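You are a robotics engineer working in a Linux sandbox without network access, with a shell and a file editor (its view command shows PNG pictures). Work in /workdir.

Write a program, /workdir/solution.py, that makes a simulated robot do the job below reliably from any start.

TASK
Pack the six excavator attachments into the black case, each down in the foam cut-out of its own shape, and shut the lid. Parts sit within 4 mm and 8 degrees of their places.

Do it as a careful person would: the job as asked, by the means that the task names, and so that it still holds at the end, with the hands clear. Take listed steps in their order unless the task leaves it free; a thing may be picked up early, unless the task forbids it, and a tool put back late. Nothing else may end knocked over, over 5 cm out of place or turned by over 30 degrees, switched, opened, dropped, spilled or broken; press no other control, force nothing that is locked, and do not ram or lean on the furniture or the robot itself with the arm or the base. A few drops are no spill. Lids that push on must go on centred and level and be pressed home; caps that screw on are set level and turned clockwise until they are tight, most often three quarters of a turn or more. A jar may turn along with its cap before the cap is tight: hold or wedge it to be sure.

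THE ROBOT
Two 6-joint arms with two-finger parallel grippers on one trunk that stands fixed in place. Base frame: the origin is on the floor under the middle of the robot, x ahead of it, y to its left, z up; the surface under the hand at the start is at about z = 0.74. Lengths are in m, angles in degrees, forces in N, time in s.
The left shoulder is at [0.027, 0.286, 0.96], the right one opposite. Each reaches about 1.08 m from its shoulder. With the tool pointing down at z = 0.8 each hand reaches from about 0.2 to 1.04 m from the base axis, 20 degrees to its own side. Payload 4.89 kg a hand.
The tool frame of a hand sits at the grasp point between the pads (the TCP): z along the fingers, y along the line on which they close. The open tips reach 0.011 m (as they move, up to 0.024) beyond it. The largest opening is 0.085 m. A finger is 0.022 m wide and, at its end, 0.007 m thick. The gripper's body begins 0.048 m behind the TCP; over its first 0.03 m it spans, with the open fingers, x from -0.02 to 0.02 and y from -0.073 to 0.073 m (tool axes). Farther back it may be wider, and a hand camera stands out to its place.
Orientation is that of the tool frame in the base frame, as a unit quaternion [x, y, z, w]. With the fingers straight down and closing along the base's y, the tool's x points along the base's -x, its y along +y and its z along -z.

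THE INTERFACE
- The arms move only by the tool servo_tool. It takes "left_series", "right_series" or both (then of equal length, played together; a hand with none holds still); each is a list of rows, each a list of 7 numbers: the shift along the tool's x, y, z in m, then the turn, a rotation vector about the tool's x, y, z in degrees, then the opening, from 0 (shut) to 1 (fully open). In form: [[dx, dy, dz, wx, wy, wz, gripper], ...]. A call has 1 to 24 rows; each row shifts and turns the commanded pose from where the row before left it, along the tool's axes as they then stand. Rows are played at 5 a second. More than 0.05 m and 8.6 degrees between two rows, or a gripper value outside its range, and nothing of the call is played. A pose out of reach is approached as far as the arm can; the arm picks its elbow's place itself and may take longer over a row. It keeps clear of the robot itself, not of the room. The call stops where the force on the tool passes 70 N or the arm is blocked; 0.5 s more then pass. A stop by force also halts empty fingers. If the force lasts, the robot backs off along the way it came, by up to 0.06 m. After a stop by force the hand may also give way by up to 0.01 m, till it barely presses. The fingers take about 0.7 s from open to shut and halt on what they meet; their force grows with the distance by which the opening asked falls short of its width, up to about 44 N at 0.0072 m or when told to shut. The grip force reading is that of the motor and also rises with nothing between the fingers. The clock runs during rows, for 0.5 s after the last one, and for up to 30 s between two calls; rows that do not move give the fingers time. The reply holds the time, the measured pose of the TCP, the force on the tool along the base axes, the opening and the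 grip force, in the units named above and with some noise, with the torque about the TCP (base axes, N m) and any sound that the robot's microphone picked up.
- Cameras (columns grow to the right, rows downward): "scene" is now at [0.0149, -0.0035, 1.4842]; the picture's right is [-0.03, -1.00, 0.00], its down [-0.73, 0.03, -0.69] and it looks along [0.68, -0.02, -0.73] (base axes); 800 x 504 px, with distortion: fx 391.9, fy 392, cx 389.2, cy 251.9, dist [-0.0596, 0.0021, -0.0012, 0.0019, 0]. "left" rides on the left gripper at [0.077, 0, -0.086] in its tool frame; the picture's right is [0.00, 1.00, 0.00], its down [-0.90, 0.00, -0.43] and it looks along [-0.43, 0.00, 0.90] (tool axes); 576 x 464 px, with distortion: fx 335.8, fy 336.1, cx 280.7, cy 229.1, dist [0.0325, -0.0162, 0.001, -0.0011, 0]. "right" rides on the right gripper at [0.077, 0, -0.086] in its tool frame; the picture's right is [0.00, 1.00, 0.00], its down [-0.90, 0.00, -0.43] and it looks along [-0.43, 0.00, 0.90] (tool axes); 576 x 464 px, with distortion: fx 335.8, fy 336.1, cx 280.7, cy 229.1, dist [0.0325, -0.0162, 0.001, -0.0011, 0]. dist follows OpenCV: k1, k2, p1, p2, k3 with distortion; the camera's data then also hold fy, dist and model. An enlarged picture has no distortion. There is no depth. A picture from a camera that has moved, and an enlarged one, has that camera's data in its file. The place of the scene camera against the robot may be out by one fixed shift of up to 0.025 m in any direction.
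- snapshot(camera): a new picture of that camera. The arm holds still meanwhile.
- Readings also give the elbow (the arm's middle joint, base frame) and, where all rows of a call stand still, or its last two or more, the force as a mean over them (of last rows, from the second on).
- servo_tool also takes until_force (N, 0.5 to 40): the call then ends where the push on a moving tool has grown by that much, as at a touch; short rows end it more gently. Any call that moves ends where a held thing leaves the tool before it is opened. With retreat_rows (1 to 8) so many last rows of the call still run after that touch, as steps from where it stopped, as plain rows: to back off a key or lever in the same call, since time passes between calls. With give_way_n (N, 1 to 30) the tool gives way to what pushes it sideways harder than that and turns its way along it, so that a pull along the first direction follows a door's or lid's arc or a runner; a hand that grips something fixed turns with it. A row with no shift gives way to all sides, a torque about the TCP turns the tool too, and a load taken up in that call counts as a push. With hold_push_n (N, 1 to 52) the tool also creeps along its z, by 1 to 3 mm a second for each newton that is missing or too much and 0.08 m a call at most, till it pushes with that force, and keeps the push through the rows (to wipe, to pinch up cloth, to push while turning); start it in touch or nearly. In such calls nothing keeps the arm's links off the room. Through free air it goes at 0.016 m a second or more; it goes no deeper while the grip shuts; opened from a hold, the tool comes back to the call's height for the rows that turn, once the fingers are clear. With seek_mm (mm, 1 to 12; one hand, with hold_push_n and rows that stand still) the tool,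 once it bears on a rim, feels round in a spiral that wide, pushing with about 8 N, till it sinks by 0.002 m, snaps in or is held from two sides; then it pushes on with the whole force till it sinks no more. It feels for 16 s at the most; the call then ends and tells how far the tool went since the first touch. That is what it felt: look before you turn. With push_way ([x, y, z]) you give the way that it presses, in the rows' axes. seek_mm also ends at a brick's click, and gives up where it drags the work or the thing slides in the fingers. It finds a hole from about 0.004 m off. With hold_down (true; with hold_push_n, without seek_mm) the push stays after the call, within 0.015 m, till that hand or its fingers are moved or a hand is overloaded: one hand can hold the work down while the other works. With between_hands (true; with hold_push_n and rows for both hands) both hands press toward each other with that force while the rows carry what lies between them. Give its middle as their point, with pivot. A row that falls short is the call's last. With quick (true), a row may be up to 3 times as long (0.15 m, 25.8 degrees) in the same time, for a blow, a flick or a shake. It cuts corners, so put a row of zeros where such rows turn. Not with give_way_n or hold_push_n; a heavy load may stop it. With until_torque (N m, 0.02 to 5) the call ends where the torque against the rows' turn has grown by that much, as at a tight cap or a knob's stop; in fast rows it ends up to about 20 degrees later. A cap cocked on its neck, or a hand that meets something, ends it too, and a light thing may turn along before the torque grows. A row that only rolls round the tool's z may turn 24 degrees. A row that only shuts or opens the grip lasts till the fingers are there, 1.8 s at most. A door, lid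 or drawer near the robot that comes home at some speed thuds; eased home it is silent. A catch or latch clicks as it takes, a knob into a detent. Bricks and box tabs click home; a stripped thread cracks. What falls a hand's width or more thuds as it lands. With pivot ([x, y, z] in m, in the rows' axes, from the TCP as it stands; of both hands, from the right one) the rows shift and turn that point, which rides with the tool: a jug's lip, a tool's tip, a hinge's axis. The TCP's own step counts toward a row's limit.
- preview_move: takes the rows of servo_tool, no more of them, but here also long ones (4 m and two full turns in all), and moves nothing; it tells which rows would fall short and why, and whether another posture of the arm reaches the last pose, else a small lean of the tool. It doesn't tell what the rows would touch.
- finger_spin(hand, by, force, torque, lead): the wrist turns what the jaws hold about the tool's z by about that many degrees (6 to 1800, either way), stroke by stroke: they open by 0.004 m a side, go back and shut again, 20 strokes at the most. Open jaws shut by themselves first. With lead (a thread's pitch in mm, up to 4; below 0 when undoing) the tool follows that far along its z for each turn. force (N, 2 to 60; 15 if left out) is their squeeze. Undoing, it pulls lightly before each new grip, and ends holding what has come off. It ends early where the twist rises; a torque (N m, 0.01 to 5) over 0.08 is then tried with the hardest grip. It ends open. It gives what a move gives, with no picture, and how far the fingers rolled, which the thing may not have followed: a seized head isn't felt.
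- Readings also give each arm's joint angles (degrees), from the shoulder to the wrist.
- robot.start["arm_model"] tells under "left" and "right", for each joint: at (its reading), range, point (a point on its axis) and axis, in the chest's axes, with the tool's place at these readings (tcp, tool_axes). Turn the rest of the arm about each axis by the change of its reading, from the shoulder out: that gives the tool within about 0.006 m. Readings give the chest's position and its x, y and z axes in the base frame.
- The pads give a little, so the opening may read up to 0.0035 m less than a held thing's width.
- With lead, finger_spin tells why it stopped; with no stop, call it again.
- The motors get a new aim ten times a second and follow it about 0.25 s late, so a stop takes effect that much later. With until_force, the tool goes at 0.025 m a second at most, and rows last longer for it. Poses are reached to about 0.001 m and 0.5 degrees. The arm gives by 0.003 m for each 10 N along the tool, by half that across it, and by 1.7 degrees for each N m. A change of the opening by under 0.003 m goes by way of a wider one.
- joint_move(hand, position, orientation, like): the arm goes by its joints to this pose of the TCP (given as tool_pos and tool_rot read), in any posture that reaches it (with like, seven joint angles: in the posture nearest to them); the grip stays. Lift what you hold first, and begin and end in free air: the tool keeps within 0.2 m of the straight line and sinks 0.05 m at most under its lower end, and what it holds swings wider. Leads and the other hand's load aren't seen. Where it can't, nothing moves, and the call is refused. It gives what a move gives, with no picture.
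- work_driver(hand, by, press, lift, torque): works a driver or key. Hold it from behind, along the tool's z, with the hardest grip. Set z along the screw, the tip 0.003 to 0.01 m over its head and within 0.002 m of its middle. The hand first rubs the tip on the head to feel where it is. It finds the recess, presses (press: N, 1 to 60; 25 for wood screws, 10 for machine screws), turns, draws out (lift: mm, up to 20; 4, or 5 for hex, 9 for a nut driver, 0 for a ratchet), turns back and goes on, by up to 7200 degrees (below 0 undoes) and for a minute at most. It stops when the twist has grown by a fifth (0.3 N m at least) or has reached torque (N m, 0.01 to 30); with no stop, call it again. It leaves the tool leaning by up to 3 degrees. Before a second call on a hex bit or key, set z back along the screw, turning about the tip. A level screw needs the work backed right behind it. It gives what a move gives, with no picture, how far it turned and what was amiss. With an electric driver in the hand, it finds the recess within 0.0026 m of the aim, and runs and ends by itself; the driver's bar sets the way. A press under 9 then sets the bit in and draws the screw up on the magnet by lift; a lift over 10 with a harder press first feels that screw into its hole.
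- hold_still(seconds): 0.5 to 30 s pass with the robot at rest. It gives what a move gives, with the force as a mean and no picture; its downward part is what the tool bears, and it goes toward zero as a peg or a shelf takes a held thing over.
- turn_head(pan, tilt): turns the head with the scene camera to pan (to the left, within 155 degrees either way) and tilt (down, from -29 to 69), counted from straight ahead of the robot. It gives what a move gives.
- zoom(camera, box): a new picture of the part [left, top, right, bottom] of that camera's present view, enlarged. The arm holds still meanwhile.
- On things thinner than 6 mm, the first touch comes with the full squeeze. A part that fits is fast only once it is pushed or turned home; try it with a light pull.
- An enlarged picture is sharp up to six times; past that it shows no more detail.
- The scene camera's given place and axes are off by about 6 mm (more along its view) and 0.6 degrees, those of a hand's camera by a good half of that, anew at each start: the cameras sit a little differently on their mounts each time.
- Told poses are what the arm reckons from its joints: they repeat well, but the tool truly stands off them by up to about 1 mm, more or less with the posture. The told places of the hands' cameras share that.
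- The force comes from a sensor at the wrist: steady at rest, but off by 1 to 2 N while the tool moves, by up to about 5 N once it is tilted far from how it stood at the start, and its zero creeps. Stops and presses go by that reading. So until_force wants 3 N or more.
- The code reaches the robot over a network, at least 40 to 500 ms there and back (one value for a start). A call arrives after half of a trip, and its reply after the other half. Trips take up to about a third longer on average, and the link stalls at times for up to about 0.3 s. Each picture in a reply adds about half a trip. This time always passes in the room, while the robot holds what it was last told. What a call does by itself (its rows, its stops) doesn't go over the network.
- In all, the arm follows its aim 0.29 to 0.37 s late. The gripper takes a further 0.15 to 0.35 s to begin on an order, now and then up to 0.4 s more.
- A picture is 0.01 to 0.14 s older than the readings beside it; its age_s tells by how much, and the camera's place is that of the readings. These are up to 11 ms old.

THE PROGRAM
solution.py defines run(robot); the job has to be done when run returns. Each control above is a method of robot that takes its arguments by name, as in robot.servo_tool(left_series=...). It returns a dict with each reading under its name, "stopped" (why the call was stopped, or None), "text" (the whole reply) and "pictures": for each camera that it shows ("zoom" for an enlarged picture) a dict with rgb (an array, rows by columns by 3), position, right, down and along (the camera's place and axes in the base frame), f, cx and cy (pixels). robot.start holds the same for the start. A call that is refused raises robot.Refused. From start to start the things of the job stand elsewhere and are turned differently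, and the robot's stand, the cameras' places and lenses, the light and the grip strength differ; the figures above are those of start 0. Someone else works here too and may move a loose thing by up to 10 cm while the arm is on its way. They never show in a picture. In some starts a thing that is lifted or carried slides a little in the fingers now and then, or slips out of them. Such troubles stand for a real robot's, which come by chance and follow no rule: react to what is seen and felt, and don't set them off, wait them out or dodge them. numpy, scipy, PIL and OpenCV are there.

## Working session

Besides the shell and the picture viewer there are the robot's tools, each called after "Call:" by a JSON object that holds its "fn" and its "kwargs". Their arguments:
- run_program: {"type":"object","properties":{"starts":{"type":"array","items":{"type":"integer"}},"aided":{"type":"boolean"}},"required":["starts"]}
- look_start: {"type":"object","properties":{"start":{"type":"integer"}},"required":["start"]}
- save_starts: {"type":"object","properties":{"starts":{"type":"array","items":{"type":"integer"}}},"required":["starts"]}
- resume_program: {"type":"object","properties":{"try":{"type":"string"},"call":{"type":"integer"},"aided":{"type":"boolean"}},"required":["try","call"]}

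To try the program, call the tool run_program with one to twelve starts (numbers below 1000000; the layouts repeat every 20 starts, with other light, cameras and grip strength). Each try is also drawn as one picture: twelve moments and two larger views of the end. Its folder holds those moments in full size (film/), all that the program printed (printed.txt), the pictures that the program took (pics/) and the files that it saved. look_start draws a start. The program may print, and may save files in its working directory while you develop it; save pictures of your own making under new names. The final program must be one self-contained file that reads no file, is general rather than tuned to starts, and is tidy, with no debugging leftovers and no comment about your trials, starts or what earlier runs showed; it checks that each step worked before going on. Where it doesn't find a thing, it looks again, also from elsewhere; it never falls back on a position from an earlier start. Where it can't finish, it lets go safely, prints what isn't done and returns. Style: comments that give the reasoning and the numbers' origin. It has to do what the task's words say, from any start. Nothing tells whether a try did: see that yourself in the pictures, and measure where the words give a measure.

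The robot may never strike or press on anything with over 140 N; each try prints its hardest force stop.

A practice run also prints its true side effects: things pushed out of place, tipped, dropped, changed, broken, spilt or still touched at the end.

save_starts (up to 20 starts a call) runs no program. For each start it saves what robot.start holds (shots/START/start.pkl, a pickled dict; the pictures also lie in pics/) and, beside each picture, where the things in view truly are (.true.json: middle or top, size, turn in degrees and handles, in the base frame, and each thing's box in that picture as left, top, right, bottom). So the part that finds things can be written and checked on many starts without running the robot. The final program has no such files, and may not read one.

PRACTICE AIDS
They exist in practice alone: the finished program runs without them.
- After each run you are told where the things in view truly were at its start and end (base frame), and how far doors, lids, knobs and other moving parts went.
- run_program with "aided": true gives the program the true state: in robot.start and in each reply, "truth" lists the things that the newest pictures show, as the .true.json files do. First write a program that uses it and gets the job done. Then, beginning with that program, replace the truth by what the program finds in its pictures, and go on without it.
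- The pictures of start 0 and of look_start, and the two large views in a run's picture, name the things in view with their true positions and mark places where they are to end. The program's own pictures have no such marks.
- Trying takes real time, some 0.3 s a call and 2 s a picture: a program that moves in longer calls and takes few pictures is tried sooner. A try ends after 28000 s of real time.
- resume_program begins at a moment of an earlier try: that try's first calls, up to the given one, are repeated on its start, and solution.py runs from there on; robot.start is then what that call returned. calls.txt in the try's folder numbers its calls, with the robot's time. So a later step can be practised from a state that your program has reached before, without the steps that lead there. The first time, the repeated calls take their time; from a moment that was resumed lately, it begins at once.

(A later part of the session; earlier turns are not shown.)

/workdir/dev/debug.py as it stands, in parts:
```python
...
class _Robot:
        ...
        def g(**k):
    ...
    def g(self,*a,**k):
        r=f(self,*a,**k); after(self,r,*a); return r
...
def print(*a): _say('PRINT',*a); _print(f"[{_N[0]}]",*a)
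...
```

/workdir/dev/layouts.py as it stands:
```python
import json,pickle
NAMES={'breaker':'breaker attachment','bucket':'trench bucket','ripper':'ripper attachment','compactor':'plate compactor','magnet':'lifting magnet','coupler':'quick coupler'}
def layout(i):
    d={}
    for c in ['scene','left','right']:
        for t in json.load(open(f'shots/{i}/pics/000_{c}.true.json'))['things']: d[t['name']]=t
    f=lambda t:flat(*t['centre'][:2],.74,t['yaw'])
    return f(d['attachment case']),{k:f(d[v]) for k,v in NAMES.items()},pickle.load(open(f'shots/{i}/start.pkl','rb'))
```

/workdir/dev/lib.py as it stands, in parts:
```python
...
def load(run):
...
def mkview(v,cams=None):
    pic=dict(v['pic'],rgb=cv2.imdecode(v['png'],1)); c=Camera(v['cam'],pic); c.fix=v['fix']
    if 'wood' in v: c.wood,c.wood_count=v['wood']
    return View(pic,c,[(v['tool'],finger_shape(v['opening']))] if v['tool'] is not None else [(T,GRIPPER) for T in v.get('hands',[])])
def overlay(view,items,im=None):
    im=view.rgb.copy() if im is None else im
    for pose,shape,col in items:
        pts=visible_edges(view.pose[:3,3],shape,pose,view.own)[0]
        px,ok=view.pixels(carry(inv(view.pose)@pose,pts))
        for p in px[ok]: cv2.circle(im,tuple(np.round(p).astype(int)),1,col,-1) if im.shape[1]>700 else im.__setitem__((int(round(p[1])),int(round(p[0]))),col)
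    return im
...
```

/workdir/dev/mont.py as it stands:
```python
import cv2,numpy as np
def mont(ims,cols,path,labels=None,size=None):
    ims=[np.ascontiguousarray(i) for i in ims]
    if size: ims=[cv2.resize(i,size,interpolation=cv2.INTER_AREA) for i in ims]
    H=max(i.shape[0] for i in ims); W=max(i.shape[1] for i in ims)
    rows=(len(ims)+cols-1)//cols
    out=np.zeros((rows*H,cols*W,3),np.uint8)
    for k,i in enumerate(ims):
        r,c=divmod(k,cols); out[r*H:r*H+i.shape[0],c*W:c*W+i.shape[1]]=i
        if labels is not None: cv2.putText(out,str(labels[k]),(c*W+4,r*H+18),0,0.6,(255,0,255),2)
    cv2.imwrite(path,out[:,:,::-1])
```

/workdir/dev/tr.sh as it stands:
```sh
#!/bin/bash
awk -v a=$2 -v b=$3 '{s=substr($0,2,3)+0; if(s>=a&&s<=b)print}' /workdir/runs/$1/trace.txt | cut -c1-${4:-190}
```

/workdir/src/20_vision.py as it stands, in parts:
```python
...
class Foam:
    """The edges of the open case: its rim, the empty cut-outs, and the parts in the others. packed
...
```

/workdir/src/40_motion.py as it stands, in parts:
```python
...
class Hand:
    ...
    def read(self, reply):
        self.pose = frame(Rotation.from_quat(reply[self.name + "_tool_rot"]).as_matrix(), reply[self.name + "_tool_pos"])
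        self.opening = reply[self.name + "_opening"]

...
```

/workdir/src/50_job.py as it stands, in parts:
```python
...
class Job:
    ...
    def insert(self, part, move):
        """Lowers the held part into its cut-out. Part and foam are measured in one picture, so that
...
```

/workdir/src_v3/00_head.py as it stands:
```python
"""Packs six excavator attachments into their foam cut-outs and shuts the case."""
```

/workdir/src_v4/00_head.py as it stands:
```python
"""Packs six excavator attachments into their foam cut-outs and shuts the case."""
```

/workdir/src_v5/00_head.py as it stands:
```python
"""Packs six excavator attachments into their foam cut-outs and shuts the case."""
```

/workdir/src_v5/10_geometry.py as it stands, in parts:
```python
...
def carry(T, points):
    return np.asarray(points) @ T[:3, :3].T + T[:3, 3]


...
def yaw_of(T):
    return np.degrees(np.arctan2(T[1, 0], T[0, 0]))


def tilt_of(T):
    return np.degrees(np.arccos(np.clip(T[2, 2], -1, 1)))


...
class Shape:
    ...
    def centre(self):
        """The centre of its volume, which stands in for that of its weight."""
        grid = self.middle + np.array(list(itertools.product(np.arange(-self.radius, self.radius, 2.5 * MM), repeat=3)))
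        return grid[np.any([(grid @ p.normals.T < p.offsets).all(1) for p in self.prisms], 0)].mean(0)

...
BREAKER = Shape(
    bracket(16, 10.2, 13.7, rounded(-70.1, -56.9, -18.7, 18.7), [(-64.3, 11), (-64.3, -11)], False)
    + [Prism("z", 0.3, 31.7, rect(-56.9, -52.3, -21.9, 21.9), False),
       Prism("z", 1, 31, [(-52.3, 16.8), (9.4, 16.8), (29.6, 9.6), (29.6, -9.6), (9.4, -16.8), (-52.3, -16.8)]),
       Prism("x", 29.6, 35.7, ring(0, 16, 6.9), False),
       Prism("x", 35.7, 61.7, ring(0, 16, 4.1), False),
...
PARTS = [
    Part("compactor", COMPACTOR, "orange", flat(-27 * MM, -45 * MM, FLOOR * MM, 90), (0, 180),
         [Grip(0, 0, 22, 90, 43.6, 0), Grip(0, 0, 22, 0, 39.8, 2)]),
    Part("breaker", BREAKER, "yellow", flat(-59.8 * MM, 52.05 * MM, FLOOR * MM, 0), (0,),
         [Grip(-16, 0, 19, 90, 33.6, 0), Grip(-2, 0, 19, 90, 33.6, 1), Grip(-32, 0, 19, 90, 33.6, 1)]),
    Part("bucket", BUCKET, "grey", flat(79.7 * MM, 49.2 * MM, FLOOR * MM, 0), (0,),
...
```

```bash
cd /workdir && dev/tr.sh 024_start19 57 84 230; echo ......; dev/tr.sh 024_start19 200 230 230
```

```text
[ 57  152.8] view 19 right
[ 57  152.8]   follow [0.9 0.4 -0.1 -0.0 0.0 0.0] n 1 sup 0.8
[ 57  152.8]   fit seated compactor sup 0.82 n 663 (627.5 -50.7 753.5 yaw 105.7 tilt 0.2) moved [-0.8 -0.5 1.4 -0.1 0.2 -0.2]
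[ 57  152.8]   fit seated compactor sup 0.83 n 659 (627.3 -50.1 752.3 yaw 105.8 tilt 0.1) moved [-0.1 -0.5 0.2 0.0 -0.0 -0.0]
[ 57  152.8] SEATED compactor [-0.1 -0.5 0.2 0.0 -0.0 -0.0] ([0.626, -0.05, 0.775], -74.0, 0, None) goal (626.1 -50.7 752.2 yaw 105.8 tilt 0.0)
[ 57  152.8] CHOOSE breaker ('left', 2, 9.5, '(555.2 254.7 782.9 yaw 141.3 tilt 5.0)', '(538.3 25.2 795.4 yaw -164.2 tilt 5.0)', False)
[ 58  162.9]    servo right 15 uf None pos [0.419, -0.5584, 1.1507] F [-0.2, 0.0, -0.2] op 0.0515 0.0  
[ 59  165.1]    servo left 4 uf None pos [0.4207, 0.5596, 1.15] F [0.4, 0.7, 0.3] op 0.0473 0.1  
[ 60  168.3]    servo left 11 uf None pos [0.5587, 0.2501, 0.8387] F [-0.1, 0.9, 0.4] op 0.0473 0.2  
[ 61  168.3] view 20 left
[ 61  168.3]   sight 20 magnet (451.6 217.0 739.7 yaw -1.7 tilt 0.2) 1.22/0.70 ([0.451, 0.218, 0.762], -167.0, 0, None)
[ 61  168.3]   AGAIN breaker ('(579.7 235.0 739.8 yaw -38.5 tilt 0.1)', 0, [580.0, 235.0, 756.0]) ([0.579, 0.236, 0.756], -38.0, 0, None)
[ 61  168.3] CHOOSE breaker ('left', 2, 7.5, '(555.5 254.4 782.9 yaw 141.5 tilt 4.9)', '(538.3 25.2 795.4 yaw -164.2 tilt 5.0)', False)
[ 62  176.2]    servo left 2 uf None pos [0.5599, 0.2515, 0.8377] F [0.1, 0.5, 0.4] op 0.0473 0.0  
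[ 63  179.4]    servo left 3 uf 6 pos [0.556, 0.2544, 0.783] F [-0.1, 1.0, 0.8] op 0.0473 0.0  
[ 64  179.4] view 21 left
[ 64  179.4]   fit take breaker sup 0.90 n 672 (579.8 235.0 740.0 yaw -38.5 tilt 0.1) moved [0.1 0.0 0.2 0.1 -0.1 0.1]
[ 65  182.3]    servo left 4 uf None pos [0.5559, 0.2544, 0.783] F [-1.0, 0.5, 0.6] op 0.0339 22.0  
[ 65  182.3]   ROUTE n 10 cost 1.4 top 828
[ 66  193.7]    servo left 4 uf None pos [0.5557, 0.2546, 0.8022] F [0.0, 0.3, -3.3] op 0.0339 22.2  
[ 67  195.8]    servo left 24 uf None pos [0.6468, 0.248, 0.8065] F [-0.3, 0.5, -0.3] op 0.0 17.4 stopped in row 7 (left hand): the held thing left the tool; the commanded p 
[ 68  197.3]    servo left 3 uf None pos [0.646, 0.2481, 0.8461] F [0.2, 0.5, 0.3] op 0.0 17.6  
[ 68  197.3] PRINT Setback: the breaker slipped out
[ 69  203.7]    servo left 24 uf None pos [0.7636, 0.0883, 1.0] F [0.6, 0.5, 0.7] op 0.0 17.7  
[ 70  205.5]    servo left 4 uf None pos [0.7311, 0.0523, 1.0061] F [-0.1, 0.5, -0.1] op 0.0 17.3  
[ 71  205.5] view 22 left
[ 71  205.5]   fit best_fit foam sup 0.87 n 1272 (639.6 -0.1 740.1 yaw 15.9 tilt 0.1) moved [1.5 -1.5 0.1 -0.0 -0.0 0.0]
[ 71  205.5]   fit best_fit foam sup 0.09 n 1314 (619.0 64.0 735.0 yaw 27.7 tilt 0.8) moved [-0.7 0.4 -5.1 -0.7 -0.5 -0.2]
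[ 71  205.5]   fit best_fit foam sup 0.00 n 0 (643.8 -125.1 740.0 yaw -24.2 tilt 0.0) moved [0.0 0.0 0.0 0.0 0.0 0.0]
[ 71  205.5]   follow [-0.2 0.1 0.1 -0.0 -0.0 0.0] n 4 sup 0.87
[ 71  205.5]   fit seated compactor sup 0.66 n 647 (626.7 -50.8 753.3 yaw 106.2 tilt 1.4) moved [-0.2 -0.7 1.0 1.0 0.9 0.4]
[ 71  205.5]   fit seated compactor sup 0.66 n 637 (626.6 -50.5 752.3 yaw 106.2 tilt 0.1) moved [0.0 -0.7 0.0 0.0 0.0 0.4]
[ 71  205.5] SEATED compactor [0.0 -0.7 0.0 0.0 0.0 0.4] ([0.626, -0.05, 0.775], -74.0, 0, None) goal (626.1 -50.7 752.2 yaw 105.8 tilt 0.0)
[ 71  205.5]   fit seated breaker sup 0.37 n 665 (567.5 33.2 752.7 yaw 16.5 tilt 1.6) moved [-0.4 -0.3 0.4 -0.1 1.6 0.6]
[ 71  205.5] SEATED breaker False ([0.584, 0.236, 0.756], -56.0, 0, None) goal (568.0 33.7 752.2 yaw 15.8 tilt 0.0)
[ 72  205.5] view 23 scene
[ 72  205.5]   sight 23 breaker (585.0 235.5 739.8 yaw -56.2 tilt 0.2) 1.28/0.79 ([0.584, 0.236, 0.756], -56.0, 0, None)
[ 72  205.5] CHOOSE breaker ('left', 2, 9.6, '(567.6 261.2 782.9 yaw 123.9 tilt 4.9)', '(538.3 25.2 795.4 yaw -164.2 tilt 5.0)', False)
[ 73  215.4]    servo left 4 uf None pos [0.7311, 0.0523, 1.0062] F [0.1, 0.0, 0.2] op 0.0484 0.2  
[ 74  221.5]    servo left 24 uf None pos [0.5915, 0.2639, 0.8435] F [0.4, 0.7, 0.5] op 0.0484 0.1  
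[ 75  222.9]    servo left 2 uf None pos [0.5702, 0.2576, 0.8381] F [0.3, 0.2, 0.6] op 0.0484 0.0  
[ 76  222.9] view 24 left
[ 76  222.9]   sight 24 coupler (455.1 308.8 739.9 yaw -161.9 tilt 0.1) 1.05/0.82 ([0.454, 0.31, 0.756], -162.0, 0, None)
[ 76  222.9]   sight 24 magnet (451.4 217.2 740.4 yaw 0.2 tilt 0.9) 1.29/0.76 ([0.451, 0.218, 0.762], -167.0, 0, None)
[ 76  222.9]   AGAIN breaker ('(585.2 234.9 739.6 yaw -56.2 tilt 0.1)', 0, [585.0, 235.0, 756.0]) ([0.584, 0.236, 0.756], -56.0, 0, None)
[ 76  222.9] CHOOSE breaker ('left', 2, 7.6, '(568.0 260.7 782.7 yaw 123.8 tilt 4.9)', '(538.3 25.2 795.4 yaw -164.2 tilt 5.0)', False)
[ 77  230.6]    servo left 2 uf None pos [0.5703, 0.2562, 0.8382] F [0.1, 0.4, 0.0] op 0.0484 0.1  
[ 78  234.0]    servo left 3 uf 6 pos [0.5676, 0.2607, 0.7828] F [0.2, 0.4, 0.5] op 0.0484 0.0  
[ 79  234.0] view 25 left
[ 79  234.0]   fit take breaker sup 0.91 n 667 (585.2 234.7 740.1 yaw -56.4 tilt 0.2) moved [0.2 -0.1 0.5 -0.0 -0.1 -0.1]
[ 80  236.4]    servo left 4 uf None pos [0.5676, 0.2609, 0.7831] F [0.0, 0.9, 1.3] op 0.0339 22.0  
[ 80  236.4]   ROUTE n 9 cost 1.5 top 828
[ 81  247.8]    servo left 4 uf None pos [0.5677, 0.261, 0.8031] F [0.1, 0.5, -3.7] op 0.0339 22.0  
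[ 82  250.3]    servo left 24 uf None pos [0.7248, 0.2739, 0.8121] F [0.1, 0.6, 0.1] op 0.0 15.4 stopped in row 9 (left hand): the held thing left the tool; the commanded p 
[ 83  251.8]    servo left 3 uf None pos [0.7228, 0.2744, 0.8518] F [-0.3, 0.3, 0.7] op 0.0 15.3  
[ 83  251.8] PRINT Setback: the breaker slipped out
[ 84  256.8]    servo left 18 uf None pos [0.7315, 0.0513, 1.0049] F [0.2, -0.1, 0.0] op 0.0 15.3  
......
[200  584.3] view 62 left
[200  584.3]   AGAIN breaker ('(653.9 254.6 740.1 yaw -39.1 tilt 0.3)', 0, [654.0, 255.0, 757.0]) ([0.653, 0.256, 0.756], -39.0, 0, None)
[200  584.3] CHOOSE breaker ('left', 2, 7.5, '(629.8 274.3 783.1 yaw 140.9 tilt 4.8)', '(538.3 25.2 795.4 yaw -164.2 tilt 5.0)', False)
[201  591.3]    servo left 2 uf None pos [0.6337, 0.271, 0.8379] F [0.3, 1.0, 0.5] op 0.0479 0.1  
[202  594.6]    servo left 3 uf 6 pos [0.6298, 0.2733, 0.7831] F [0.4, 0.1, 0.6] op 0.0479 0.0  
[203  594.6] view 63 left
[203  594.6]   fit take breaker sup 0.92 n 673 (654.0 254.4 740.0 yaw -39.1 tilt 0.2) moved [0.2 -0.1 -0.1 0.1 0.0 0.0]
[204  597.3]    servo left 4 uf None pos [0.6297, 0.2734, 0.7834] F [1.2, 0.6, 0.3] op 0.0339 21.6  
[204  597.3]   ROUTE n 10 cost 2.4 top 850
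[205  610.0]    servo left 4 uf None pos [0.6297, 0.2736, 0.803] F [0.2, 1.4, -3.1] op 0.0339 21.3  
[206  613.3]    servo left 11 uf None pos [0.804, 0.2344, 0.8082] F [0.4, 0.7, 0.7] op 0.0 17.4 stopped in row 11 (left hand): the held thing left the tool; the commanded  
[207  614.8]    servo left 3 uf None pos [0.8031, 0.235, 0.8483] F [0.0, 1.3, 0.3] op 0.0 17.8  
[207  614.8] PRINT Setback: the breaker slipped out
[208  619.6]    servo left 18 uf None pos [0.7291, 0.0542, 1.0074] F [0.2, 1.0, 0.6] op 0.0 18.2  
[209  619.6] view 64 left
[209  619.6]   fit best_fit foam sup 0.86 n 1211 (639.5 0.1 740.2 yaw 15.9 tilt 0.1) moved [1.4 -1.3 0.2 -0.0 -0.1 0.0]
[209  619.6]   fit best_fit foam sup 0.05 n 792 (746.5 -131.5 735.8 yaw 23.9 tilt 0.0) moved [1.7 2.1 -4.2 -0.0 0.0 0.0]
[209  619.6]   fit best_fit foam sup 0.07 n 1275 (753.5 -29.7 742.3 yaw -24.3 tilt 0.1) moved [1.9 0.1 2.3 -0.0 -0.1 -0.1]
[209  619.6]   follow [-0.2 0.2 0.2 -0.0 -0.1 0.0] n 4 sup 0.86
[209  619.6]   fit seated compactor sup 0.66 n 646 (626.4 -50.6 753.2 yaw 106.2 tilt 1.3) moved [-0.2 -0.6 0.8 1.0 0.8 0.3]
[209  619.6]   fit seated compactor sup 0.65 n 639 (626.5 -50.3 752.4 yaw 106.2 tilt 0.0) moved [0.0 -0.7 0.0 0.0 0.0 0.4]
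[209  619.6] SEATED compactor [0.0 -0.7 0.0 0.0 0.0 0.4] ([0.626, -0.05, 0.775], -74.0, 0, None) goal (626.1 -50.7 752.2 yaw 105.8 tilt 0.0)
[209  619.6]   fit seated breaker sup 0.36 n 676 (567.2 33.3 753.0 yaw 16.6 tilt 1.0) moved [-0.7 -0.3 0.7 -0.4 0.9 0.7]
[209  619.6] SEATED breaker False ([0.773, 0.225, 0.756], -38.0, 0, None) goal (568.0 33.7 752.2 yaw 15.8 tilt 0.0)
[209  619.6]   fit seated bucket sup 0.86 n 385 (703.2 70.2 753.7 yaw 15.7 tilt 1.8) moved [0.8 0.8 1.2 0.8 1.6 -0.2]
[209  619.6]   fit seated bucket sup 0.81 n 385 (703.1 69.7 752.5 yaw 15.5 tilt 0.0) moved [0.5 0.4 0.0 0.0 0.0 -0.4]
[209  619.6] SEATED bucket [0.5 0.4 0.0 0.0 0.0 -0.4] ([0.703, 0.07, 0.769], 16.0, 0, None) goal (703.0 69.0 752.2 yaw 15.8 tilt 0.0)
[209  619.6]   fit seated ripper sup 0.69 n 257 (560.1 -62.9 753.1 yaw 106.7 tilt 1.5) moved [-0.1 -1.5 0.8 0.8 1.3 0.8]
[209  619.6]   fit seated ripper sup 0.65 n 249 (558.9 -63.3 752.4 yaw 107.0 tilt 0.1) moved [-0.2 -0.3 0.0 0.0 0.0 1.1]
[209  619.6] SEATED ripper [-0.2 -0.3 0.0 0.0 0.0 1.1] ([0.559, -0.063, 0.768], 106.0, 0, None) goal (558.9 -63.4 752.2 yaw 105.8 tilt 0.0)
[209  619.6]   fit seated coupler sup 0.76 n 331 (763.8 -14.0 751.0 yaw 106.8 tilt 2.8) moved [-0.6 -1.6 -1.5 -2.6 -0.8 0.9]
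[209  619.6]   fit seated coupler sup 0.75 n 353 (763.3 -13.6 752.5 yaw 105.8 tilt 0.1) moved [-0.2 -1.2 0.0 0.0 0.0 -0.1]
[209  619.6] SEATED coupler [-0.2 -1.2 0.0 0.0 0.0 -0.1] ([0.763, -0.013, 0.768], 106.0, 0, None) goal (762.4 -14.0 752.2 yaw 105.8 tilt 0.0)
[210  619.6] view 65 scene
[210  619.6]   sight 65 breaker (773.6 223.8 740.0 yaw -38.0 tilt 0.2) 1.05/0.74 ([0.773, 0.225, 0.756], -38.0, 0, None)
[211  625.1]    servo left 10 uf None pos [0.7644, 0.2833, 0.9179] F [0.1, 0.6, 0.5] op 0.0 17.6  
[212  625.1] view 66 left
[213  631.4]    servo left 24 uf None pos [0.7736, 0.2656, 0.9237] F [0.1, 1.0, 0.4] op 0.0 17.7  
[214  632.7]    servo left 2 uf None pos [0.7671, 0.2598, 0.9226] F [0.2, 0.7, 0.6] op 0.0 17.6  
[215  632.7] view 67 left
[216  636.6]    servo left 13 uf None pos [0.7198, 0.2725, 0.9228] F [0.9, 0.6, 0.9] op 0.0 18.5  
[217  636.6] view 68 left
[217  636.6] INSPECT breaker [0.738 0.242] ('(773.9 224.0 740.4 yaw -37.8 tilt 0.3)', 0, [774.0, 224.0, 757.0]) ([0.773, 0.225, 0.756], -38.0, 0, None)
[217  636.6] CHOOSE breaker ('left', 2, 13.9, '(745.5 246.2 785.1 yaw 142.3 tilt 19.8)', '(546.4 -281.2 784.6 yaw 135.0 tilt 20.0)', True)
[218  668.7]    servo left 4 uf None pos [0.7198, 0.2725, 0.9228] F [0.9, -0.1, 0.5] op 0.0476 0.1  
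[219  674.6]    servo left 24 uf None pos [0.7164, 0.2722, 0.8477] F [0.0, 0.2, 1.3] op 0.0476 0.1  
[220  676.3]    servo left 4 uf None pos [0.7302, 0.2577, 0.8367] F [0.2, -0.1, 1.5] op 0.0476 0.1  
[221  676.3] view 69 left
[221  676.3]   AGAIN breaker ('(774.4 224.0 740.0 yaw -37.6 tilt 0.2)', 0, [774.0, 224.0, 757.0]) ([0.773, 0.225, 0.756], -38.0, 0, None)
[221  676.3] CHOOSE breaker ('left', 2, 11.8, '(745.7 246.2 784.6 yaw 142.4 tilt 20.2)', '(546.4 -281.2 784.6 yaw 135.0 tilt 20.0)', True)
[222  682.9]    servo left 2 uf None pos [0.7304, 0.2577, 0.8355] F [1.3, 0.1, 0.9] op 0.0476 0.2  
[223  686.2]    servo left 3 uf 6 pos [0.7451, 0.2454, 0.7841] F [0.0, -0.4, 1.3] op 0.0476 0.1  
[224  686.2] view 70 left
[224  686.2]   fit take breaker sup 0.83 n 825 (774.8 223.8 740.3 yaw -37.6 tilt 0.3) moved [0.5 0.1 0.2 0.1 -0.1 0.0]
[225  688.7]    servo left 4 uf None pos [0.7452, 0.2457, 0.7843] F [0.7, 0.0, 1.3] op 0.0339 22.3  
[225  688.7]   ROUTE n 8 cost 1.7 top 846
[226  697.3]    servo left 4 uf None pos [0.7449, 0.2457, 0.8043] F [0.8, -0.2, -2.8] op 0.0339 22.1  
[227  703.0]    servo left 24 uf None pos [0.8586, -0.0882, 0.8481] F [1.2, 0.0, -3.0] op 0.0339 22.0  
[228  706.1]    servo left 18 uf None pos [0.698, -0.2556, 0.8125] F [1.6, 0.0, 0.8] op 0.0 17.6 stopped in row 12 (left hand): the held thing left the tool; the commanded  
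[229  707.6]    servo left 3 uf None pos [0.6996, -0.255, 0.853] F [1.4, -0.5, 1.3] op 0.0 17.6  
[229  707.6] PRINT Setback: the breaker slipped out
[230  711.4]    servo left 14 uf None pos [0.7292, 0.0519, 1.007] F [0.7, 0.1, 0.9] op 0.0 18.0  
```

```bash
cd /workdir && cat > dev/d1.py <<'EOF'
import pickle,sys,re,glob
sys.path.insert(0,'/workdir')
import numpy as np
for run in sorted(glob.glob('runs/02[1-4]_*')):
    txt=open(run+'/trace.txt').read().split('\n')
    last=None
    for i,l in enumerate(txt):
        if 'CHOOSE' in l: last=l
        if 'slipped out' in l:
            inj=any('DROP' in x for x in txt[max(0,i-6):i])
            # the previous servo lines
            prev=[x for x in txt[max(0,i-6):i] if 'servo' in x]
            print(run[5:], 'INJ' if inj else 'nat', re.sub(r"'\(.*",'',last[13:]), '|', [ (x.split()[ x.split().index('servo')+2 ], x.split(' op ')[1][:70]) for x in prev[-3:-1]])
EOF
python3 dev/d1.py; python3 - <<'EOF'
import sys
sys.path.insert(0,'/workdir')
import importlib.util
src=''.join(open(f'/workdir/src/{n}').read() for n in ['00_head.py','10_geometry.py'])
exec(src)
for p in PARTS: print(p.name, np.round(p.shape.centre()*1000,1), [ (g.x,g.y,g.z) for g in p.grips])
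EOF
```

```text
021_start204 nat CHOOSE coupler ('right', 0, 0.1,  | [('4', '0.0503 21.1  '), ('24', '0.0 16.8 stopped in row 10 (right hand): the held thing left the tool;')]
021_start205 nat CHOOSE bucket ('left', 0, 2.0,  | [('4', '0.058 21.6  '), ('24', '0.0 16.1 stopped in row 8 (left hand): the held thing left the tool; t')]
021_start205 nat CHOOSE bucket ('left', 0, 1.8,  | [('4', '0.0583 21.8  '), ('24', '0.0 18.1 stopped in row 9 (left hand): the held thing left the tool; t')]
022_start212 nat CHOOSE compactor ('right', 0, -0.6,  | [('4', '0.044 21.9  '), ('24', '0.0 16.7 stopped in row 17 (right hand): the held thing left the tool;')]
022_start212 nat CHOOSE magnet ('left', 0, -1.3,  | [('4', '0.022 21.9  '), ('24', '0.0 17.8 stopped in row 8 (left hand): the held thing left the tool; t')]
022_start221 nat CHOOSE bucket ('right', 1, 3.9,  | [('4', '0.0481 32.6  '), ('24', '0.0 26.5 stopped in row 9 (right hand): the held thing left the tool; ')]
023_start208 nat CHOOSE ripper ('right', 0, 9.8,  | [('4', '0.0401 38.0  '), ('24', '0.0 23.4 stopped in row 23 (right hand): the held thing left the tool;')]
023_start216 nat CHOOSE breaker ('left', 1, 19.5,  | [('4', '0.0348 38.7  '), ('24', '0.0 24.6 stopped in row 7 (left hand): the held thing left the tool; t')]
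023_start216 nat CHOOSE magnet ('left', 0, -0.7,  | [('4', '0.0216 39.2  '), ('4', '0.0 28.8  ')]
024_start1 INJ CHOOSE breaker ('left', 2, 25.0,  | [('2', '0.0462 0.0  '), ('4', '0.0 29.1  ')]
024_start1 INJ CHOOSE bucket ('right', 1, 3.7,  | [('2', '0.0605 0.0  '), ('4', '0.0 27.9  ')]
024_start1 INJ CHOOSE ripper ('right', 0, 0.8,  | [('2', '0.0524 0.0  '), ('4', '0.0 28.0  ')]
024_start1 nat CHOOSE coupler ('left', 0, 13.2,  | [('4', '0.05 38.3  '), ('4', '0.0 29.4 stopped in row 4 (left hand): the held thing left the tool; t')]
024_start19 INJ CHOOSE compactor ('right', 0, -0.8,  | [('2', '0.0557 0.1  '), ('4', '0.0 16.1  ')]
024_start19 nat CHOOSE breaker ('left', 2, 7.5,  | [('4', '0.0339 22.2  '), ('24', '0.0 17.4 stopped in row 7 (left hand): the held thing left the tool; t')]
024_start19 nat CHOOSE breaker ('left', 2, 7.6,  | [('4', '0.0339 22.0  '), ('24', '0.0 15.4 stopped in row 9 (left hand): the held thing left the tool; t')]
024_start19 INJ CHOOSE magnet ('left', 0, -0.7,  | [('2', '0.0344 0.0  '), ('4', '0.0 18.5  ')]
024_start19 nat CHOOSE breaker ('left', 2, 7.5,  | [('4', '0.0339 21.3  '), ('11', '0.0 17.4 stopped in row 11 (left hand): the held thing left the tool; ')]
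024_start19 nat CHOOSE breaker ('left', 2, 11.8,  | [('24', '0.0339 22.0  '), ('18', '0.0 17.6 stopped in row 12 (left hand): the held thing left the tool; ')]
024_start4 INJ CHOOSE compactor ('right', 0, -1.0,  | [('2', '0.0556 0.1  '), ('4', '0.0 17.7  ')]
024_start4 INJ CHOOSE breaker ('right', 0, 3.6,  | [('2', '0.0468 0.1  '), ('4', '0.0 17.7  ')]
024_start4 INJ CHOOSE ripper ('right', 0, 0.7,  | [('2', '0.0525 0.1  '), ('4', '0.0 17.9  ')]
024_start7 INJ CHOOSE compactor ('right', 0, -0.4,  | [('2', '0.0567 0.1  '), ('4', '0.0 24.5  ')]
024_start7 INJ CHOOSE bucket ('right', 1, 14.8,  | [('2', '0.0605 0.0  '), ('4', '0.0 22.0  ')]
024_start7 INJ CHOOSE ripper ('right', 1, 13.6,  | [('2', '0.0343 0.0  '), ('4', '0.0 23.8  ')]
024_start7 nat CHOOSE ripper ('right', 0, 1.0,  | [('4', '0.0399 29.2  '), ('4', '0.0 14.8 stopped in row 4 (right hand): the held thing left the tool; ')]
compactor [ 0.1 -0.4 13.4] [(0, 0, 22), (0, 0, 22)]
breaker [-16.4  -0.5  17. ] [(-16, 0, 19), (-2, 0, 19), (-32, 0, 19)]
bucket [-11.5  -7.3  16.9] [(-15.5, -0.2, 19.5), (-16.2, -8.65, 21)]
ripper [-7.3  7.7 15.4] [(-31.1, 4.85, 19), (7.7, 10.8, 18.5)]
coupler [-1.  -0.4 15.6] [(1.7, 3.6, 20), (10.5, 0.05, 22), (-12.5, 0.05, 22)]
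magnet [ 0.   0.  13.3] [(0, 0, 27)]
```

```bash
cd /workdir && grep -n "PRINT" runs/024_start1/trace.txt | cut -c1-200; grep -n "CHOOSE breaker" runs/024_start1/trace.txt | cut -c1-200
```

```text
176:[ 57  159.2] PRINT DROP breaker haz 3 [139.  61.  53.] -> ([213.0, 10.0, 18.0], 'tilt', 90)
178:[ 58  161.8] PRINT Setback: the breaker slipped out
273:[126  379.0] PRINT DROP bucket haz 4 [-160.   26.   45.] -> ([-199.0, 21.0, 18.0], 'tilt', 66)
275:[127  381.8] PRINT Setback: the bucket slipped out
365:[181  530.9] PRINT DROP ripper haz 1 [-222.    4.   24.] -> ([-232.0, 3.0, 16.0], 'tilt', 0)
367:[182  533.6] PRINT Setback: the ripper slipped out
435:[215  628.1] PRINT Setback: the coupler slipped out
606:[315  902.7] PRINT Setback: the breaker does not go into its cut-out
701:[346 1002.6] PRINT All six parts are packed and the lid is shut.
156:[ 42  112.6] CHOOSE breaker ('left', 2, 27.5, '(870.0 191.8 784.0 yaw -138.8 tilt 15.0)', '(579.3 -291.0 784.2 yaw -0.0 tilt 15.0)', True)
162:[ 46  125.2] CHOOSE breaker ('left', 2, 25.0, '(868.1 196.0 784.3 yaw -138.7 tilt 14.9)', '(579.3 -291.0 784.2 yaw -0.0 tilt 15.0)', True)
219:[ 87  260.5] CHOOSE breaker ('left', 'T318 w32 to 89', 51.8, '(890.4 101.8 778.0 yaw -157.0 tilt 4.6)', '(869.3 165.6 778.0 yaw 179.9 tilt 4.7)', True)
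224:[ 90  294.2] CHOOSE breaker ('left', 'T318 w32 to 89', 51.4, '(890.6 102.4 778.6 yaw -156.2 tilt 6.0)', '(869.3 165.6 778.0 yaw 179.9 tilt 4.7)', True)
236:[ 99  317.9] CHOOSE breaker ('left', 'T316 w32 to 89', 47.8, '(868.2 167.0 786.0 yaw 179.9 tilt 5.0)', '(868.7 165.5 785.0 yaw 179.9 tilt 4.7)', True)
241:[102  323.0] CHOOSE breaker ('left', 'T316 w32 to 89', 47.9, '(868.7 169.9 785.1 yaw 179.1 tilt 4.5)', '(868.7 165.5 785.0 yaw 179.9 tilt 4.7)', True)
522:[256  737.6] CHOOSE breaker ('left', 'T374 w32 to 90', 42.2, '(860.1 166.4 775.3 yaw 179.7 tilt 34.8)', '(657.3 -347.8 804.4 yaw -0.4 tilt 58.0)', True)
528:[260  751.6] CHOOSE breaker ('left', 'T374 w32 to 90', 40.1, '(860.0 168.4 775.0 yaw 179.7 tilt 34.0)', '(657.3 -347.8 804.4 yaw -0.4 tilt 58.0)', True)
542:[271  797.8] CHOOSE breaker ('right', 2, 16.0, '(674.3 -374.4 785.2 yaw 85.8 tilt 70.3)', '(747.5 -178.5 796.8 yaw 72.2 tilt 20.0)', False)
550:[277  816.2] CHOOSE breaker ('right', 0, 15.1, '(671.7 -375.2 798.3 yaw 88.4 tilt 70.2)', '(752.4 -163.3 796.8 yaw 72.2 tilt 20.0)', False)
607:[315  902.7] CHOOSE breaker ('right', 2, 8.2, '(734.9 -387.8 784.5 yaw -89.7 tilt 20.0)', '(745.5 -184.2 796.7 yaw -108.0 tilt 20.0)', False)
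613:[318  910.8] CHOOSE breaker ('right', 2, 6.2, '(733.7 -401.4 784.9 yaw -90.2 tilt 20.0)', '(745.5 -184.2 796.7 yaw -108.0 tilt 20.0)', False)
```

```bash
cd /workdir && cat dev/lib.py
```

```text
import glob,time,pickle,re,json,sys
for f in sorted(glob.glob('src/*.py'))+['dev/layouts.py','dev/mont.py']: exec(open(f).read())
class R: pass
def setup(i):
    case,P,s=layout(i%20); r=R(); r.start=s; j=Job(r); j.case=case; j.where=dict(P)
    for h in j.hands: h.pose=h.aim=flat(0.42,0.56*h.side,.74+HIGH,-45*h.side)@DOWN
    return j
def load(run):
    d=pickle.load(open(f'runs/{run}/views.pkl','rb')); last={}; n=Counter()
    for v in d['views']:
        if 'hands' not in v and v['cam']=='scene':
            n0=[l[1] for l in d['log'] if l[1]<=v['call']][-1]; v['hands']=[reading(d,n0,h)[0] for h in HANDS]
        if 'wood' in v: continue
        if v['cam'] in last: v['wood']=last[v['cam']]
        n[v['cam']]+=1
        if n[v['cam']]<=4: c=mkview(v).camera; last[v['cam']]=v['wood']=(c.wood,c.wood_count)
    return d
def val(text,key): return np.array(json.loads(re.search(re.escape(key)+r': (\[.*\])',text).group(1)))
def reading(d,n,h):
    t=[l for l in d['log'] if l[1]==n][0][3]
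    return frame(Rotation.from_quat(val(t,h+'_tool_rot')).as_matrix(),val(t,h+'_tool_pos')),val(t,h+'_joint angles'),val(t,h+'_elbow'),t
def mkview(v,cams=None):
    pic=dict(v['pic'],rgb=cv2.imdecode(v['png'],1)); c=Camera(v['cam'],pic); c.fix=v['fix']
    if 'wood' in v: c.wood,c.wood_count=v['wood']
    return View(pic,c,[(v['tool'],finger_shape(v['opening']))] if v['tool'] is not None else [(T,GRIPPER) for T in v.get('hands',[])])
def overlay(view,items,im=None):
    im=view.rgb.copy() if im is None else im
    for pose,shape,col in items:
        pts=visible_edges(view.pose[:3,3],shape,pose,view.own)[0]
        px,ok=view.pixels(carry(inv(view.pose)@pose,pts))
        for p in px[ok]: cv2.circle(im,tuple(np.round(p).astype(int)),1,col,-1) if im.shape[1]>700 else im.__setitem__((int(round(p[1])),int(round(p[0]))),col)
    return im
PART={p.name:p for p in PARTS}
```

```bash
cd /workdir && dev/tr.sh 024_start1 277 316 200
```

```text
[277  816.2] view 77 right
[277  816.2]   AGAIN breaker ('(670.1 -330.7 810.2 yaw -11.4 tilt 89.9)', 90, [670.0, -347.0, 810.0]) ([0.671, -0.347, 0.81], -179.0, 90, None)
[277  816.2] CHOOSE breaker ('right', 0, 15.1, '(671.7 -375.2 798.3 yaw 88.4 tilt 70.2)', '(752.4 -163.3 796.8 yaw 72.2 tilt 20.0)', False)
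[278  818.4]    servo right 2 uf None pos [0.6761, -0.4266, 0.8172] F [2.2, 2.2, 1.9] op 0.0479 0.0  
[279  821.8]    servo right 3 uf 6 pos [0.6725, -0.3747, 0.7988] F [1.6, 1.4, 2.4] op 0.0479 0.1  
[280  821.8] view 78 right
[280  821.8]   fit take breaker sup 0.88 n 888 (670.5 -331.0 810.5 yaw -6.5 tilt 90.0) moved [0.3 -0.4 0.3 -0.2 0.1 0.2]
[281  824.7]    servo right 4 uf None pos [0.6725, -0.3748, 0.7988] F [0.8, 1.7, 6.1] op 0.0343 38.5  
[281  824.7]   ROUTE n 6 cost 2.6 top 834
[282  834.3]    servo right 4 uf None pos [0.6723, -0.3752, 0.8191] F [0.8, 0.9, 4.8] op 0.0347 38.7  
[283  840.2]    servo right 24 uf None pos [0.748, -0.2184, 0.8314] F [-1.2, -2.9, 0.0] op 0.034 38.3  
[284  841.8]    servo right 3 uf None pos [0.7522, -0.1628, 0.8254] F [-0.5, 0.2, -3.2] op 0.034 38.7  
[285  841.8] view 79 right
[285  841.8]   hold change [-12.1 -0.8 10.4 -0.1 4.5 0.4] n 115 sup 0.83
[285  841.8]   follow [0.0 0.0 0.1 0.0 0.1 -0.0] n 1 sup 0.77
[286  849.2]    servo right 3 uf 5 pos [0.7585, -0.1465, 0.8227] F [-1.3, 0.0, -5.2] op 0.034 38.9  
[287  849.2] view 80 right
[287  849.2]   hold change [0.5 0.1 0.4 -0.0 -0.3 -0.1] n 1 sup 0.87
[287  849.2]   follow [1.3 -0.1 0.2 -0.1 0.1 -0.1] n 1 sup 0.78
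[288  851.4]    servo right 2 uf 5 pos [0.7588, -0.1448, 0.8235] F [-0.3, 0.8, -5.3] op 0.034 39.1  
[289  853.9]    servo right 16 uf 5 pos [0.7591, -0.1447, 0.8155] F [-0.9, 0.7, -5.9] op 0.034 38.7 stopped in row 8 (right hand): the force on the tool changed by as much as  
[290  855.3]    servo right 2 uf None pos [0.7589, -0.1462, 0.8237] F [-0.5, 0.7, -6.0] op 0.034 38.5  
[291  855.3] view 81 right
[291  855.3]   hold change [0.1 0.0 0.2 -0.0 -1.7 0.1] n 1 sup 0.76
[291  855.3]   follow [0.9 -0.1 0.3 -0.1 0.1 -0.1] n 1 sup 0.78
[292  857.3]    servo right 2 uf 5 pos [0.7584, -0.1455, 0.8232] F [-0.5, 1.0, -5.6] op 0.034 39.2  
[293  859.9]    servo right 16 uf 5 pos [0.7587, -0.1449, 0.8152] F [-0.9, 0.4, -5.4] op 0.034 39.2 stopped in row 9 (right hand): the force on the tool changed by as much as  
[294  861.2]    servo right 2 uf None pos [0.7579, -0.1462, 0.8229] F [-0.3, 1.5, -5.8] op 0.034 38.2  
[295  861.2] view 82 right
[295  861.2]   hold change [0.1 0.7 -0.1 0.4 -1.2 -0.1] n 1 sup 0.71
[295  861.2]   follow [1.2 -0.3 -0.1 -0.1 0.1 -0.2] n 1 sup 0.8
[296  863.4]    servo right 2 uf 5 pos [0.7576, -0.1448, 0.8221] F [-0.9, 0.6, -5.5] op 0.034 38.9  
[297  866.0]    servo right 16 uf 5 pos [0.7576, -0.1453, 0.8147] F [-0.6, 0.8, -4.9] op 0.034 39.3 stopped in row 9 (right hand): the force on the tool changed by as much as  
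[298  867.3]    servo right 2 uf None pos [0.7579, -0.1443, 0.822] F [-0.3, 1.0, -5.8] op 0.034 39.1  
[299  867.3] view 83 right
[299  867.3]   hold change [1.0 -0.6 -0.4 -0.0 -1.7 -0.0] n 1 sup 0.74
[299  867.3]   follow [1.2 -0.1 0.3 -0.1 0.1 -0.1] n 1 sup 0.79
[300  869.5]    servo right 2 uf 5 pos [0.7573, -0.1474, 0.8231] F [-0.6, 1.1, -5.3] op 0.034 39.2  
[301  871.5]    servo right 16 uf 5 pos [0.7576, -0.1476, 0.819] F [-0.3, 0.9, -5.1] op 0.034 38.9 stopped in row 6 (right hand): the force on the tool changed by as much as  
[302  872.8]    servo right 2 uf None pos [0.7575, -0.1474, 0.8235] F [-0.9, 1.2, -5.4] op 0.034 38.7  
[303  872.8] view 84 right
[303  872.8]   hold change [-0.2 0.1 -0.3 0.0 0.6 0.0] n 1 sup 0.87
[303  872.8]   follow [1.4 -0.1 0.3 -0.1 0.1 -0.1] n 1 sup 0.78
[304  874.9]    servo right 2 uf 5 pos [0.7567, -0.1467, 0.8234] F [-1.5, 0.6, -5.0] op 0.034 38.6  
[305  877.6]    servo right 16 uf 5 pos [0.7571, -0.1452, 0.8156] F [0.5, 3.3, -4.9] op 0.034 39.3 stopped in row 9 (right hand): the force on the tool changed by as much as  
[306  879.0]    servo right 2 uf None pos [0.7572, -0.1473, 0.8224] F [-0.7, 1.3, -5.9] op 0.034 38.4  
[307  879.0] view 85 right
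[307  879.0]   hold change [0.6 -0.1 0.1 0.2 -1.9 -0.1] n 1 sup 0.88
[307  879.0]   follow [1.1 -0.1 0.2 -0.1 0.1 -0.1] n 1 sup 0.81
[308  881.1]    servo right 2 uf 5 pos [0.759, -0.1489, 0.8233] F [-0.4, 0.8, -5.0] op 0.034 38.8  
[309  883.4]    servo right 17 uf 5 pos [0.7591, -0.1479, 0.8177] F [-0.7, 0.9, -5.1] op 0.034 38.5 stopped in row 7 (right hand): the force on the tool changed by as much as  
[310  884.7]    servo right 2 uf None pos [0.759, -0.1483, 0.8226] F [-0.5, 0.9, -5.4] op 0.034 39.4  
[310  884.7]   ROUTE n 3 cost 0.6 top 843
[311  891.4]    servo right 4 uf None pos [0.7592, -0.1477, 0.843] F [-0.5, 0.6, -5.4] op 0.034 38.4  
[312  894.3]    servo right 10 uf None pos [0.7342, -0.3635, 0.8116] F [-0.4, 0.4, -5.4] op 0.034 38.7  
[313  897.7]    servo right 16 uf 5 pos [0.7347, -0.3631, 0.7928] F [-1.1, 0.3, -4.4] op 0.034 38.9 stopped in row 12 (right hand): the force on the tool changed by as much as 
[314  900.1]    servo right 4 uf None pos [0.7347, -0.3631, 0.7928] F [-1.0, 0.6, -1.6] op 0.0425 0.2  
[315  902.7]    servo right 8 uf None pos [0.734, -0.3442, 0.8448] F [-0.9, 0.2, -2.3] op 0.0425 0.0  
[315  902.7] PRINT Setback: the breaker does not go into its cut-out
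[315  902.7] CHOOSE breaker ('right', 2, 8.2, '(734.9 -387.8 784.5 yaw -89.7 tilt 20.0)', '(745.5 -184.2 796.7 yaw -108.0 tilt 20.0)', False)
[316  905.0]    servo right 4 uf None pos [0.7341, -0.3442, 0.8448] F [-0.6, 0.2, -2.0] op 0.0476 0.0  
```

```bash
cd /workdir && cat > dev/d2.py <<'EOF'
exec(open('dev/lib.py').read())
d=load('024_start1'); ims=[]
for i in (79,80,83,85):
    v=d['views'][i]; view=mkview(v)
    br=[f for f in v['fits'] if f[0]=='breaker'][-1]; fo=[f for f in v['fits'] if f[0]=='foam'][-1]
    im=overlay(view,[(br[2],BREAKER,(255,0,0)),(fo[2],Foam(v['packed']),(0,255,255))])
    ims.append(im); print(i,im.shape, v['truth'].get('breaker attachment'), np.round(carry(br[2],BREAKER.middle)*1000,1), yaw_of(br[2]), tilt_of(br[2]))
    print('   case', v['truth'].get('attachment case'), np.round(fo[2][:3,3]*1000,1), yaw_of(fo[2]))
cv2.imwrite('tmp/d2.png',np.vstack([np.hstack(ims[:2]),np.hstack(ims[2:])])[...,::-1])
EOF
python3 dev/d2.py | cut -c1-420
```

```text
79 (461, 576, 3) {'name': 'breaker attachment', 'centre': [0.752, -0.165, 0.791], 'size': [0.14, 0.044, 0.032], 'yaw': 72.0, 'tilt': 4, 'foot_top_z': [0.77, 0.811]} [ 751.1 -163.8  792.7] 71.5882647705962 4.105125539224459
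   case {'name': 'attachment case', 'centre': [0.826, -0.107, 0.756], 'size': [0.3, 0.21, 0.032], 'yaw': 72.0, 'tilt': 0, 'foot_top_z': [0.74, 0.772]} [ 824.6 -109.   740. ] 72.0033575748451
80 (461, 576, 3) {'name': 'breaker attachment', 'centre': [0.757, -0.151, 0.788], 'size': [0.14, 0.044, 0.032], 'yaw': 72.0, 'tilt': 1, 'foot_top_z': [0.77, 0.805]} [ 756.6 -149.6  789.7] 71.51991681017658 0.5009121725038838
   case {'name': 'attachment case', 'centre': [0.826, -0.107, 0.756], 'size': [0.3, 0.21, 0.032], 'yaw': 72.0, 'tilt': 0, 'foot_top_z': [0.74, 0.772]} [ 825.1 -107.8  740.1] 71.917017918938
83 (461, 576, 3) {'name': 'breaker attachment', 'centre': [0.757, -0.148, 0.787], 'size': [0.14, 0.044, 0.032], 'yaw': 72.0, 'tilt': 4, 'foot_top_z': [0.766, 0.808]} [ 756.3 -147.2  789. ] 71.40446062129442 2.2068084963764085
   case {'name': 'attachment case', 'centre': [0.826, -0.107, 0.756], 'size': [0.3, 0.21, 0.032], 'yaw': 72.0, 'tilt': 0, 'foot_top_z': [0.74, 0.772]} [ 825.1 -107.9  740.2] 71.90035305832778
85 (461, 576, 3) {'name': 'breaker attachment', 'centre': [0.756, -0.15, 0.787], 'size': [0.14, 0.044, 0.032], 'yaw': 72.0, 'tilt': 2, 'foot_top_z': [0.769, 0.806]} [ 755.9 -149.5  789.4] 71.91617048210418 1.6885608152972287
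   case {'name': 'attachment case', 'centre': [0.826, -0.107, 0.756], 'size': [0.3, 0.21, 0.032], 'yaw': 72.0, 'tilt': 0, 'foot_top_z': [0.74, 0.772]} [ 825.1 -108.   740.1] 71.89295946104188
```

View /workdir/tmp/d2.png

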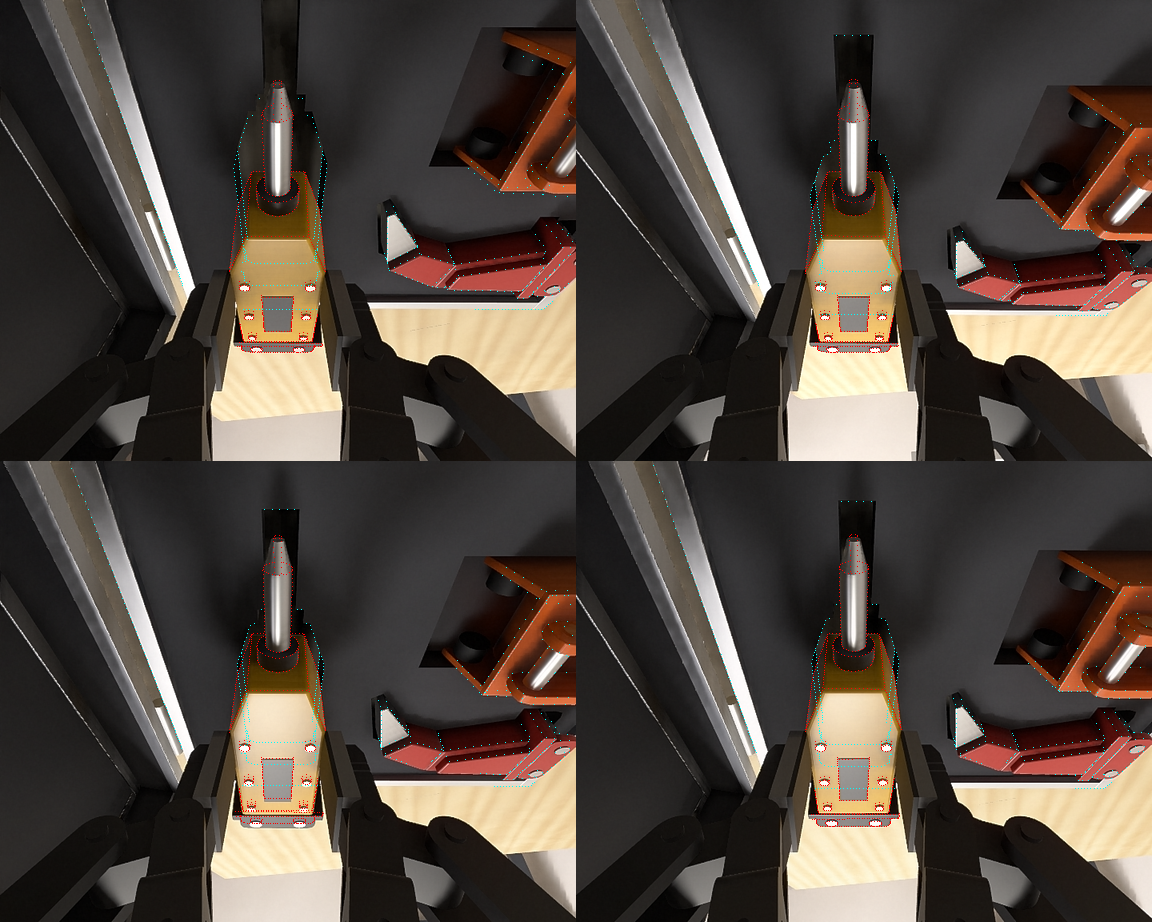

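```bash
cd /workdir && cp -r src src_v6 && cat src/*.py > tmp/all.py && awk 'length>120{c++} END{print c" lines over 120"}' tmp/all.py && awk 'length>120{print FILENAME":"FNR": "length}' src/*.py | tr '\n' ' '; python3 -m pyflakes tmp/all.py; python3 -m pycodestyle --version; python3 - <<'EOF'
import ast,re,collections
s=open('/workdir/tmp/all.py').read(); t=ast.parse(s)
names=collections.Counter(re.findall(r'[A-Za-z_][A-Za-z_0-9]*',s))
defs=[]
for n in ast.walk(t):
    if isinstance(n,(ast.FunctionDef,ast.ClassDef)): defs.append(n.name)
    if isinstance(n,ast.Name) and isinstance(n.ctx,ast.Store): defs.append(n.id)
    if isinstance(n,ast.Attribute) and isinstance(n.ctx,ast.Store): defs.append(n.attr)
    if isinstance(n,ast.alias): defs.append((n.asname or n.name).split('.')[0])
print([d for d in set(defs) if names[d]<2])
# unused locals / args
for f in ast.walk(t):
    if isinstance(f,ast.FunctionDef):
        st={n.id for n in ast.walk(f) if isinstance(n,ast.Name) and isinstance(n.ctx,ast.Store)}|{a.arg for a in f.args.args}
        ld={n.id for n in ast.walk(f) if isinstance(n,ast.Name) and isinstance(n.ctx,ast.Load)}
        u=st-ld-{'_','self'}
        if u: print(f.name,u)
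attrs={n.attr for n in ast.walk(t) if isinstance(n,ast.Attribute) and isinstance(n.ctx,ast.Store)}-{n.attr for n in ast.walk(t) if isinstance(n,ast.Attribute) and isinstance(n.ctx,ast.Load)}
print(attrs)
print([f.name for f in ast.walk(t) if isinstance(f,(ast.FunctionDef,ast.ClassDef)) and not ast.get_docstring(f)])
EOF
```

```text
40 lines over 120
src/10_geometry.py:90: 127 src/20_vision.py:86: 121 src/20_vision.py:114: 124 src/20_vision.py:125: 128 src/20_vision.py:207: 121 src/20_vision.py:314: 130 src/20_vision.py:337: 121 src/20_vision.py:357: 130 src/20_vision.py:373: 122 src/20_vision.py:380: 121 src/20_vision.py:424: 121 src/20_vision.py:431: 126 src/30_arm.py:81: 126 src/30_arm.py:129: 128 src/30_arm.py:143: 124 src/30_arm.py:190: 131 src/40_motion.py:29: 128 src/40_motion.py:60: 124 src/40_motion.py:135: 121 src/40_motion.py:172: 121 src/40_motion.py:185: 125 src/50_job.py:46: 124 src/50_job.py:208: 130 src/50_job.py:213: 121 src/50_job.py:217: 121 src/50_job.py:239: 136 src/50_job.py:254: 121 src/50_job.py:283: 131 src/50_job.py:300: 126 src/50_job.py:304: 129 src/50_job.py:306: 121 src/50_job.py:323: 128 src/50_job.py:337: 134 src/50_job.py:341: 135 src/50_job.py:359: 135 src/50_job.py:414: 138 src/50_job.py:539: 123 src/50_job.py:568: 126 src/50_job.py:570: 135 src/50_job.py:583: 125 []
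set()
['frame', 'shift', 'turn', 'flat', 'untwist', 'inv', 'carry', 'unit', 'yaw_of', 'tilt_of', 'level', 'wrap', 'nearest', 'ring', 'rect', 'rounded', 'anticlockwise', 'within', 'mirrored', 'box', 'lid_frame', 'told_pose', 'tones', 'overlap', 'visible_edges', 'spread', 'placed', 'from_chart', 'Hand', 'Job', 'run', '__init__', '__init__', 'hides', '__init__', 'pixels', '__init__', 'pose', '__init__', 'shadow', '__init__', 'blur', 'best_fit', '__init__', 'cells', 'height', 'lowered', 'misfit', '__init__', '__init__', '__init__', '__init__', '__init__', 'clear', 'free', 'cost', 'total', 'cut_short', 'corners', '__init__', 'read', 'travel', 'look', '__init__', 'space', 'make_way', 'head_view', 'case_views', 'case_in', 'lost', 'choose', 'measure_lid', 'shut_lid', 'drawn', 'across', 'best', 'strain', 'next_turn', 'trial', 'rank', 'merit']
python3.13: No module named pyflakes
python3.13: No module named pycodestyle
```

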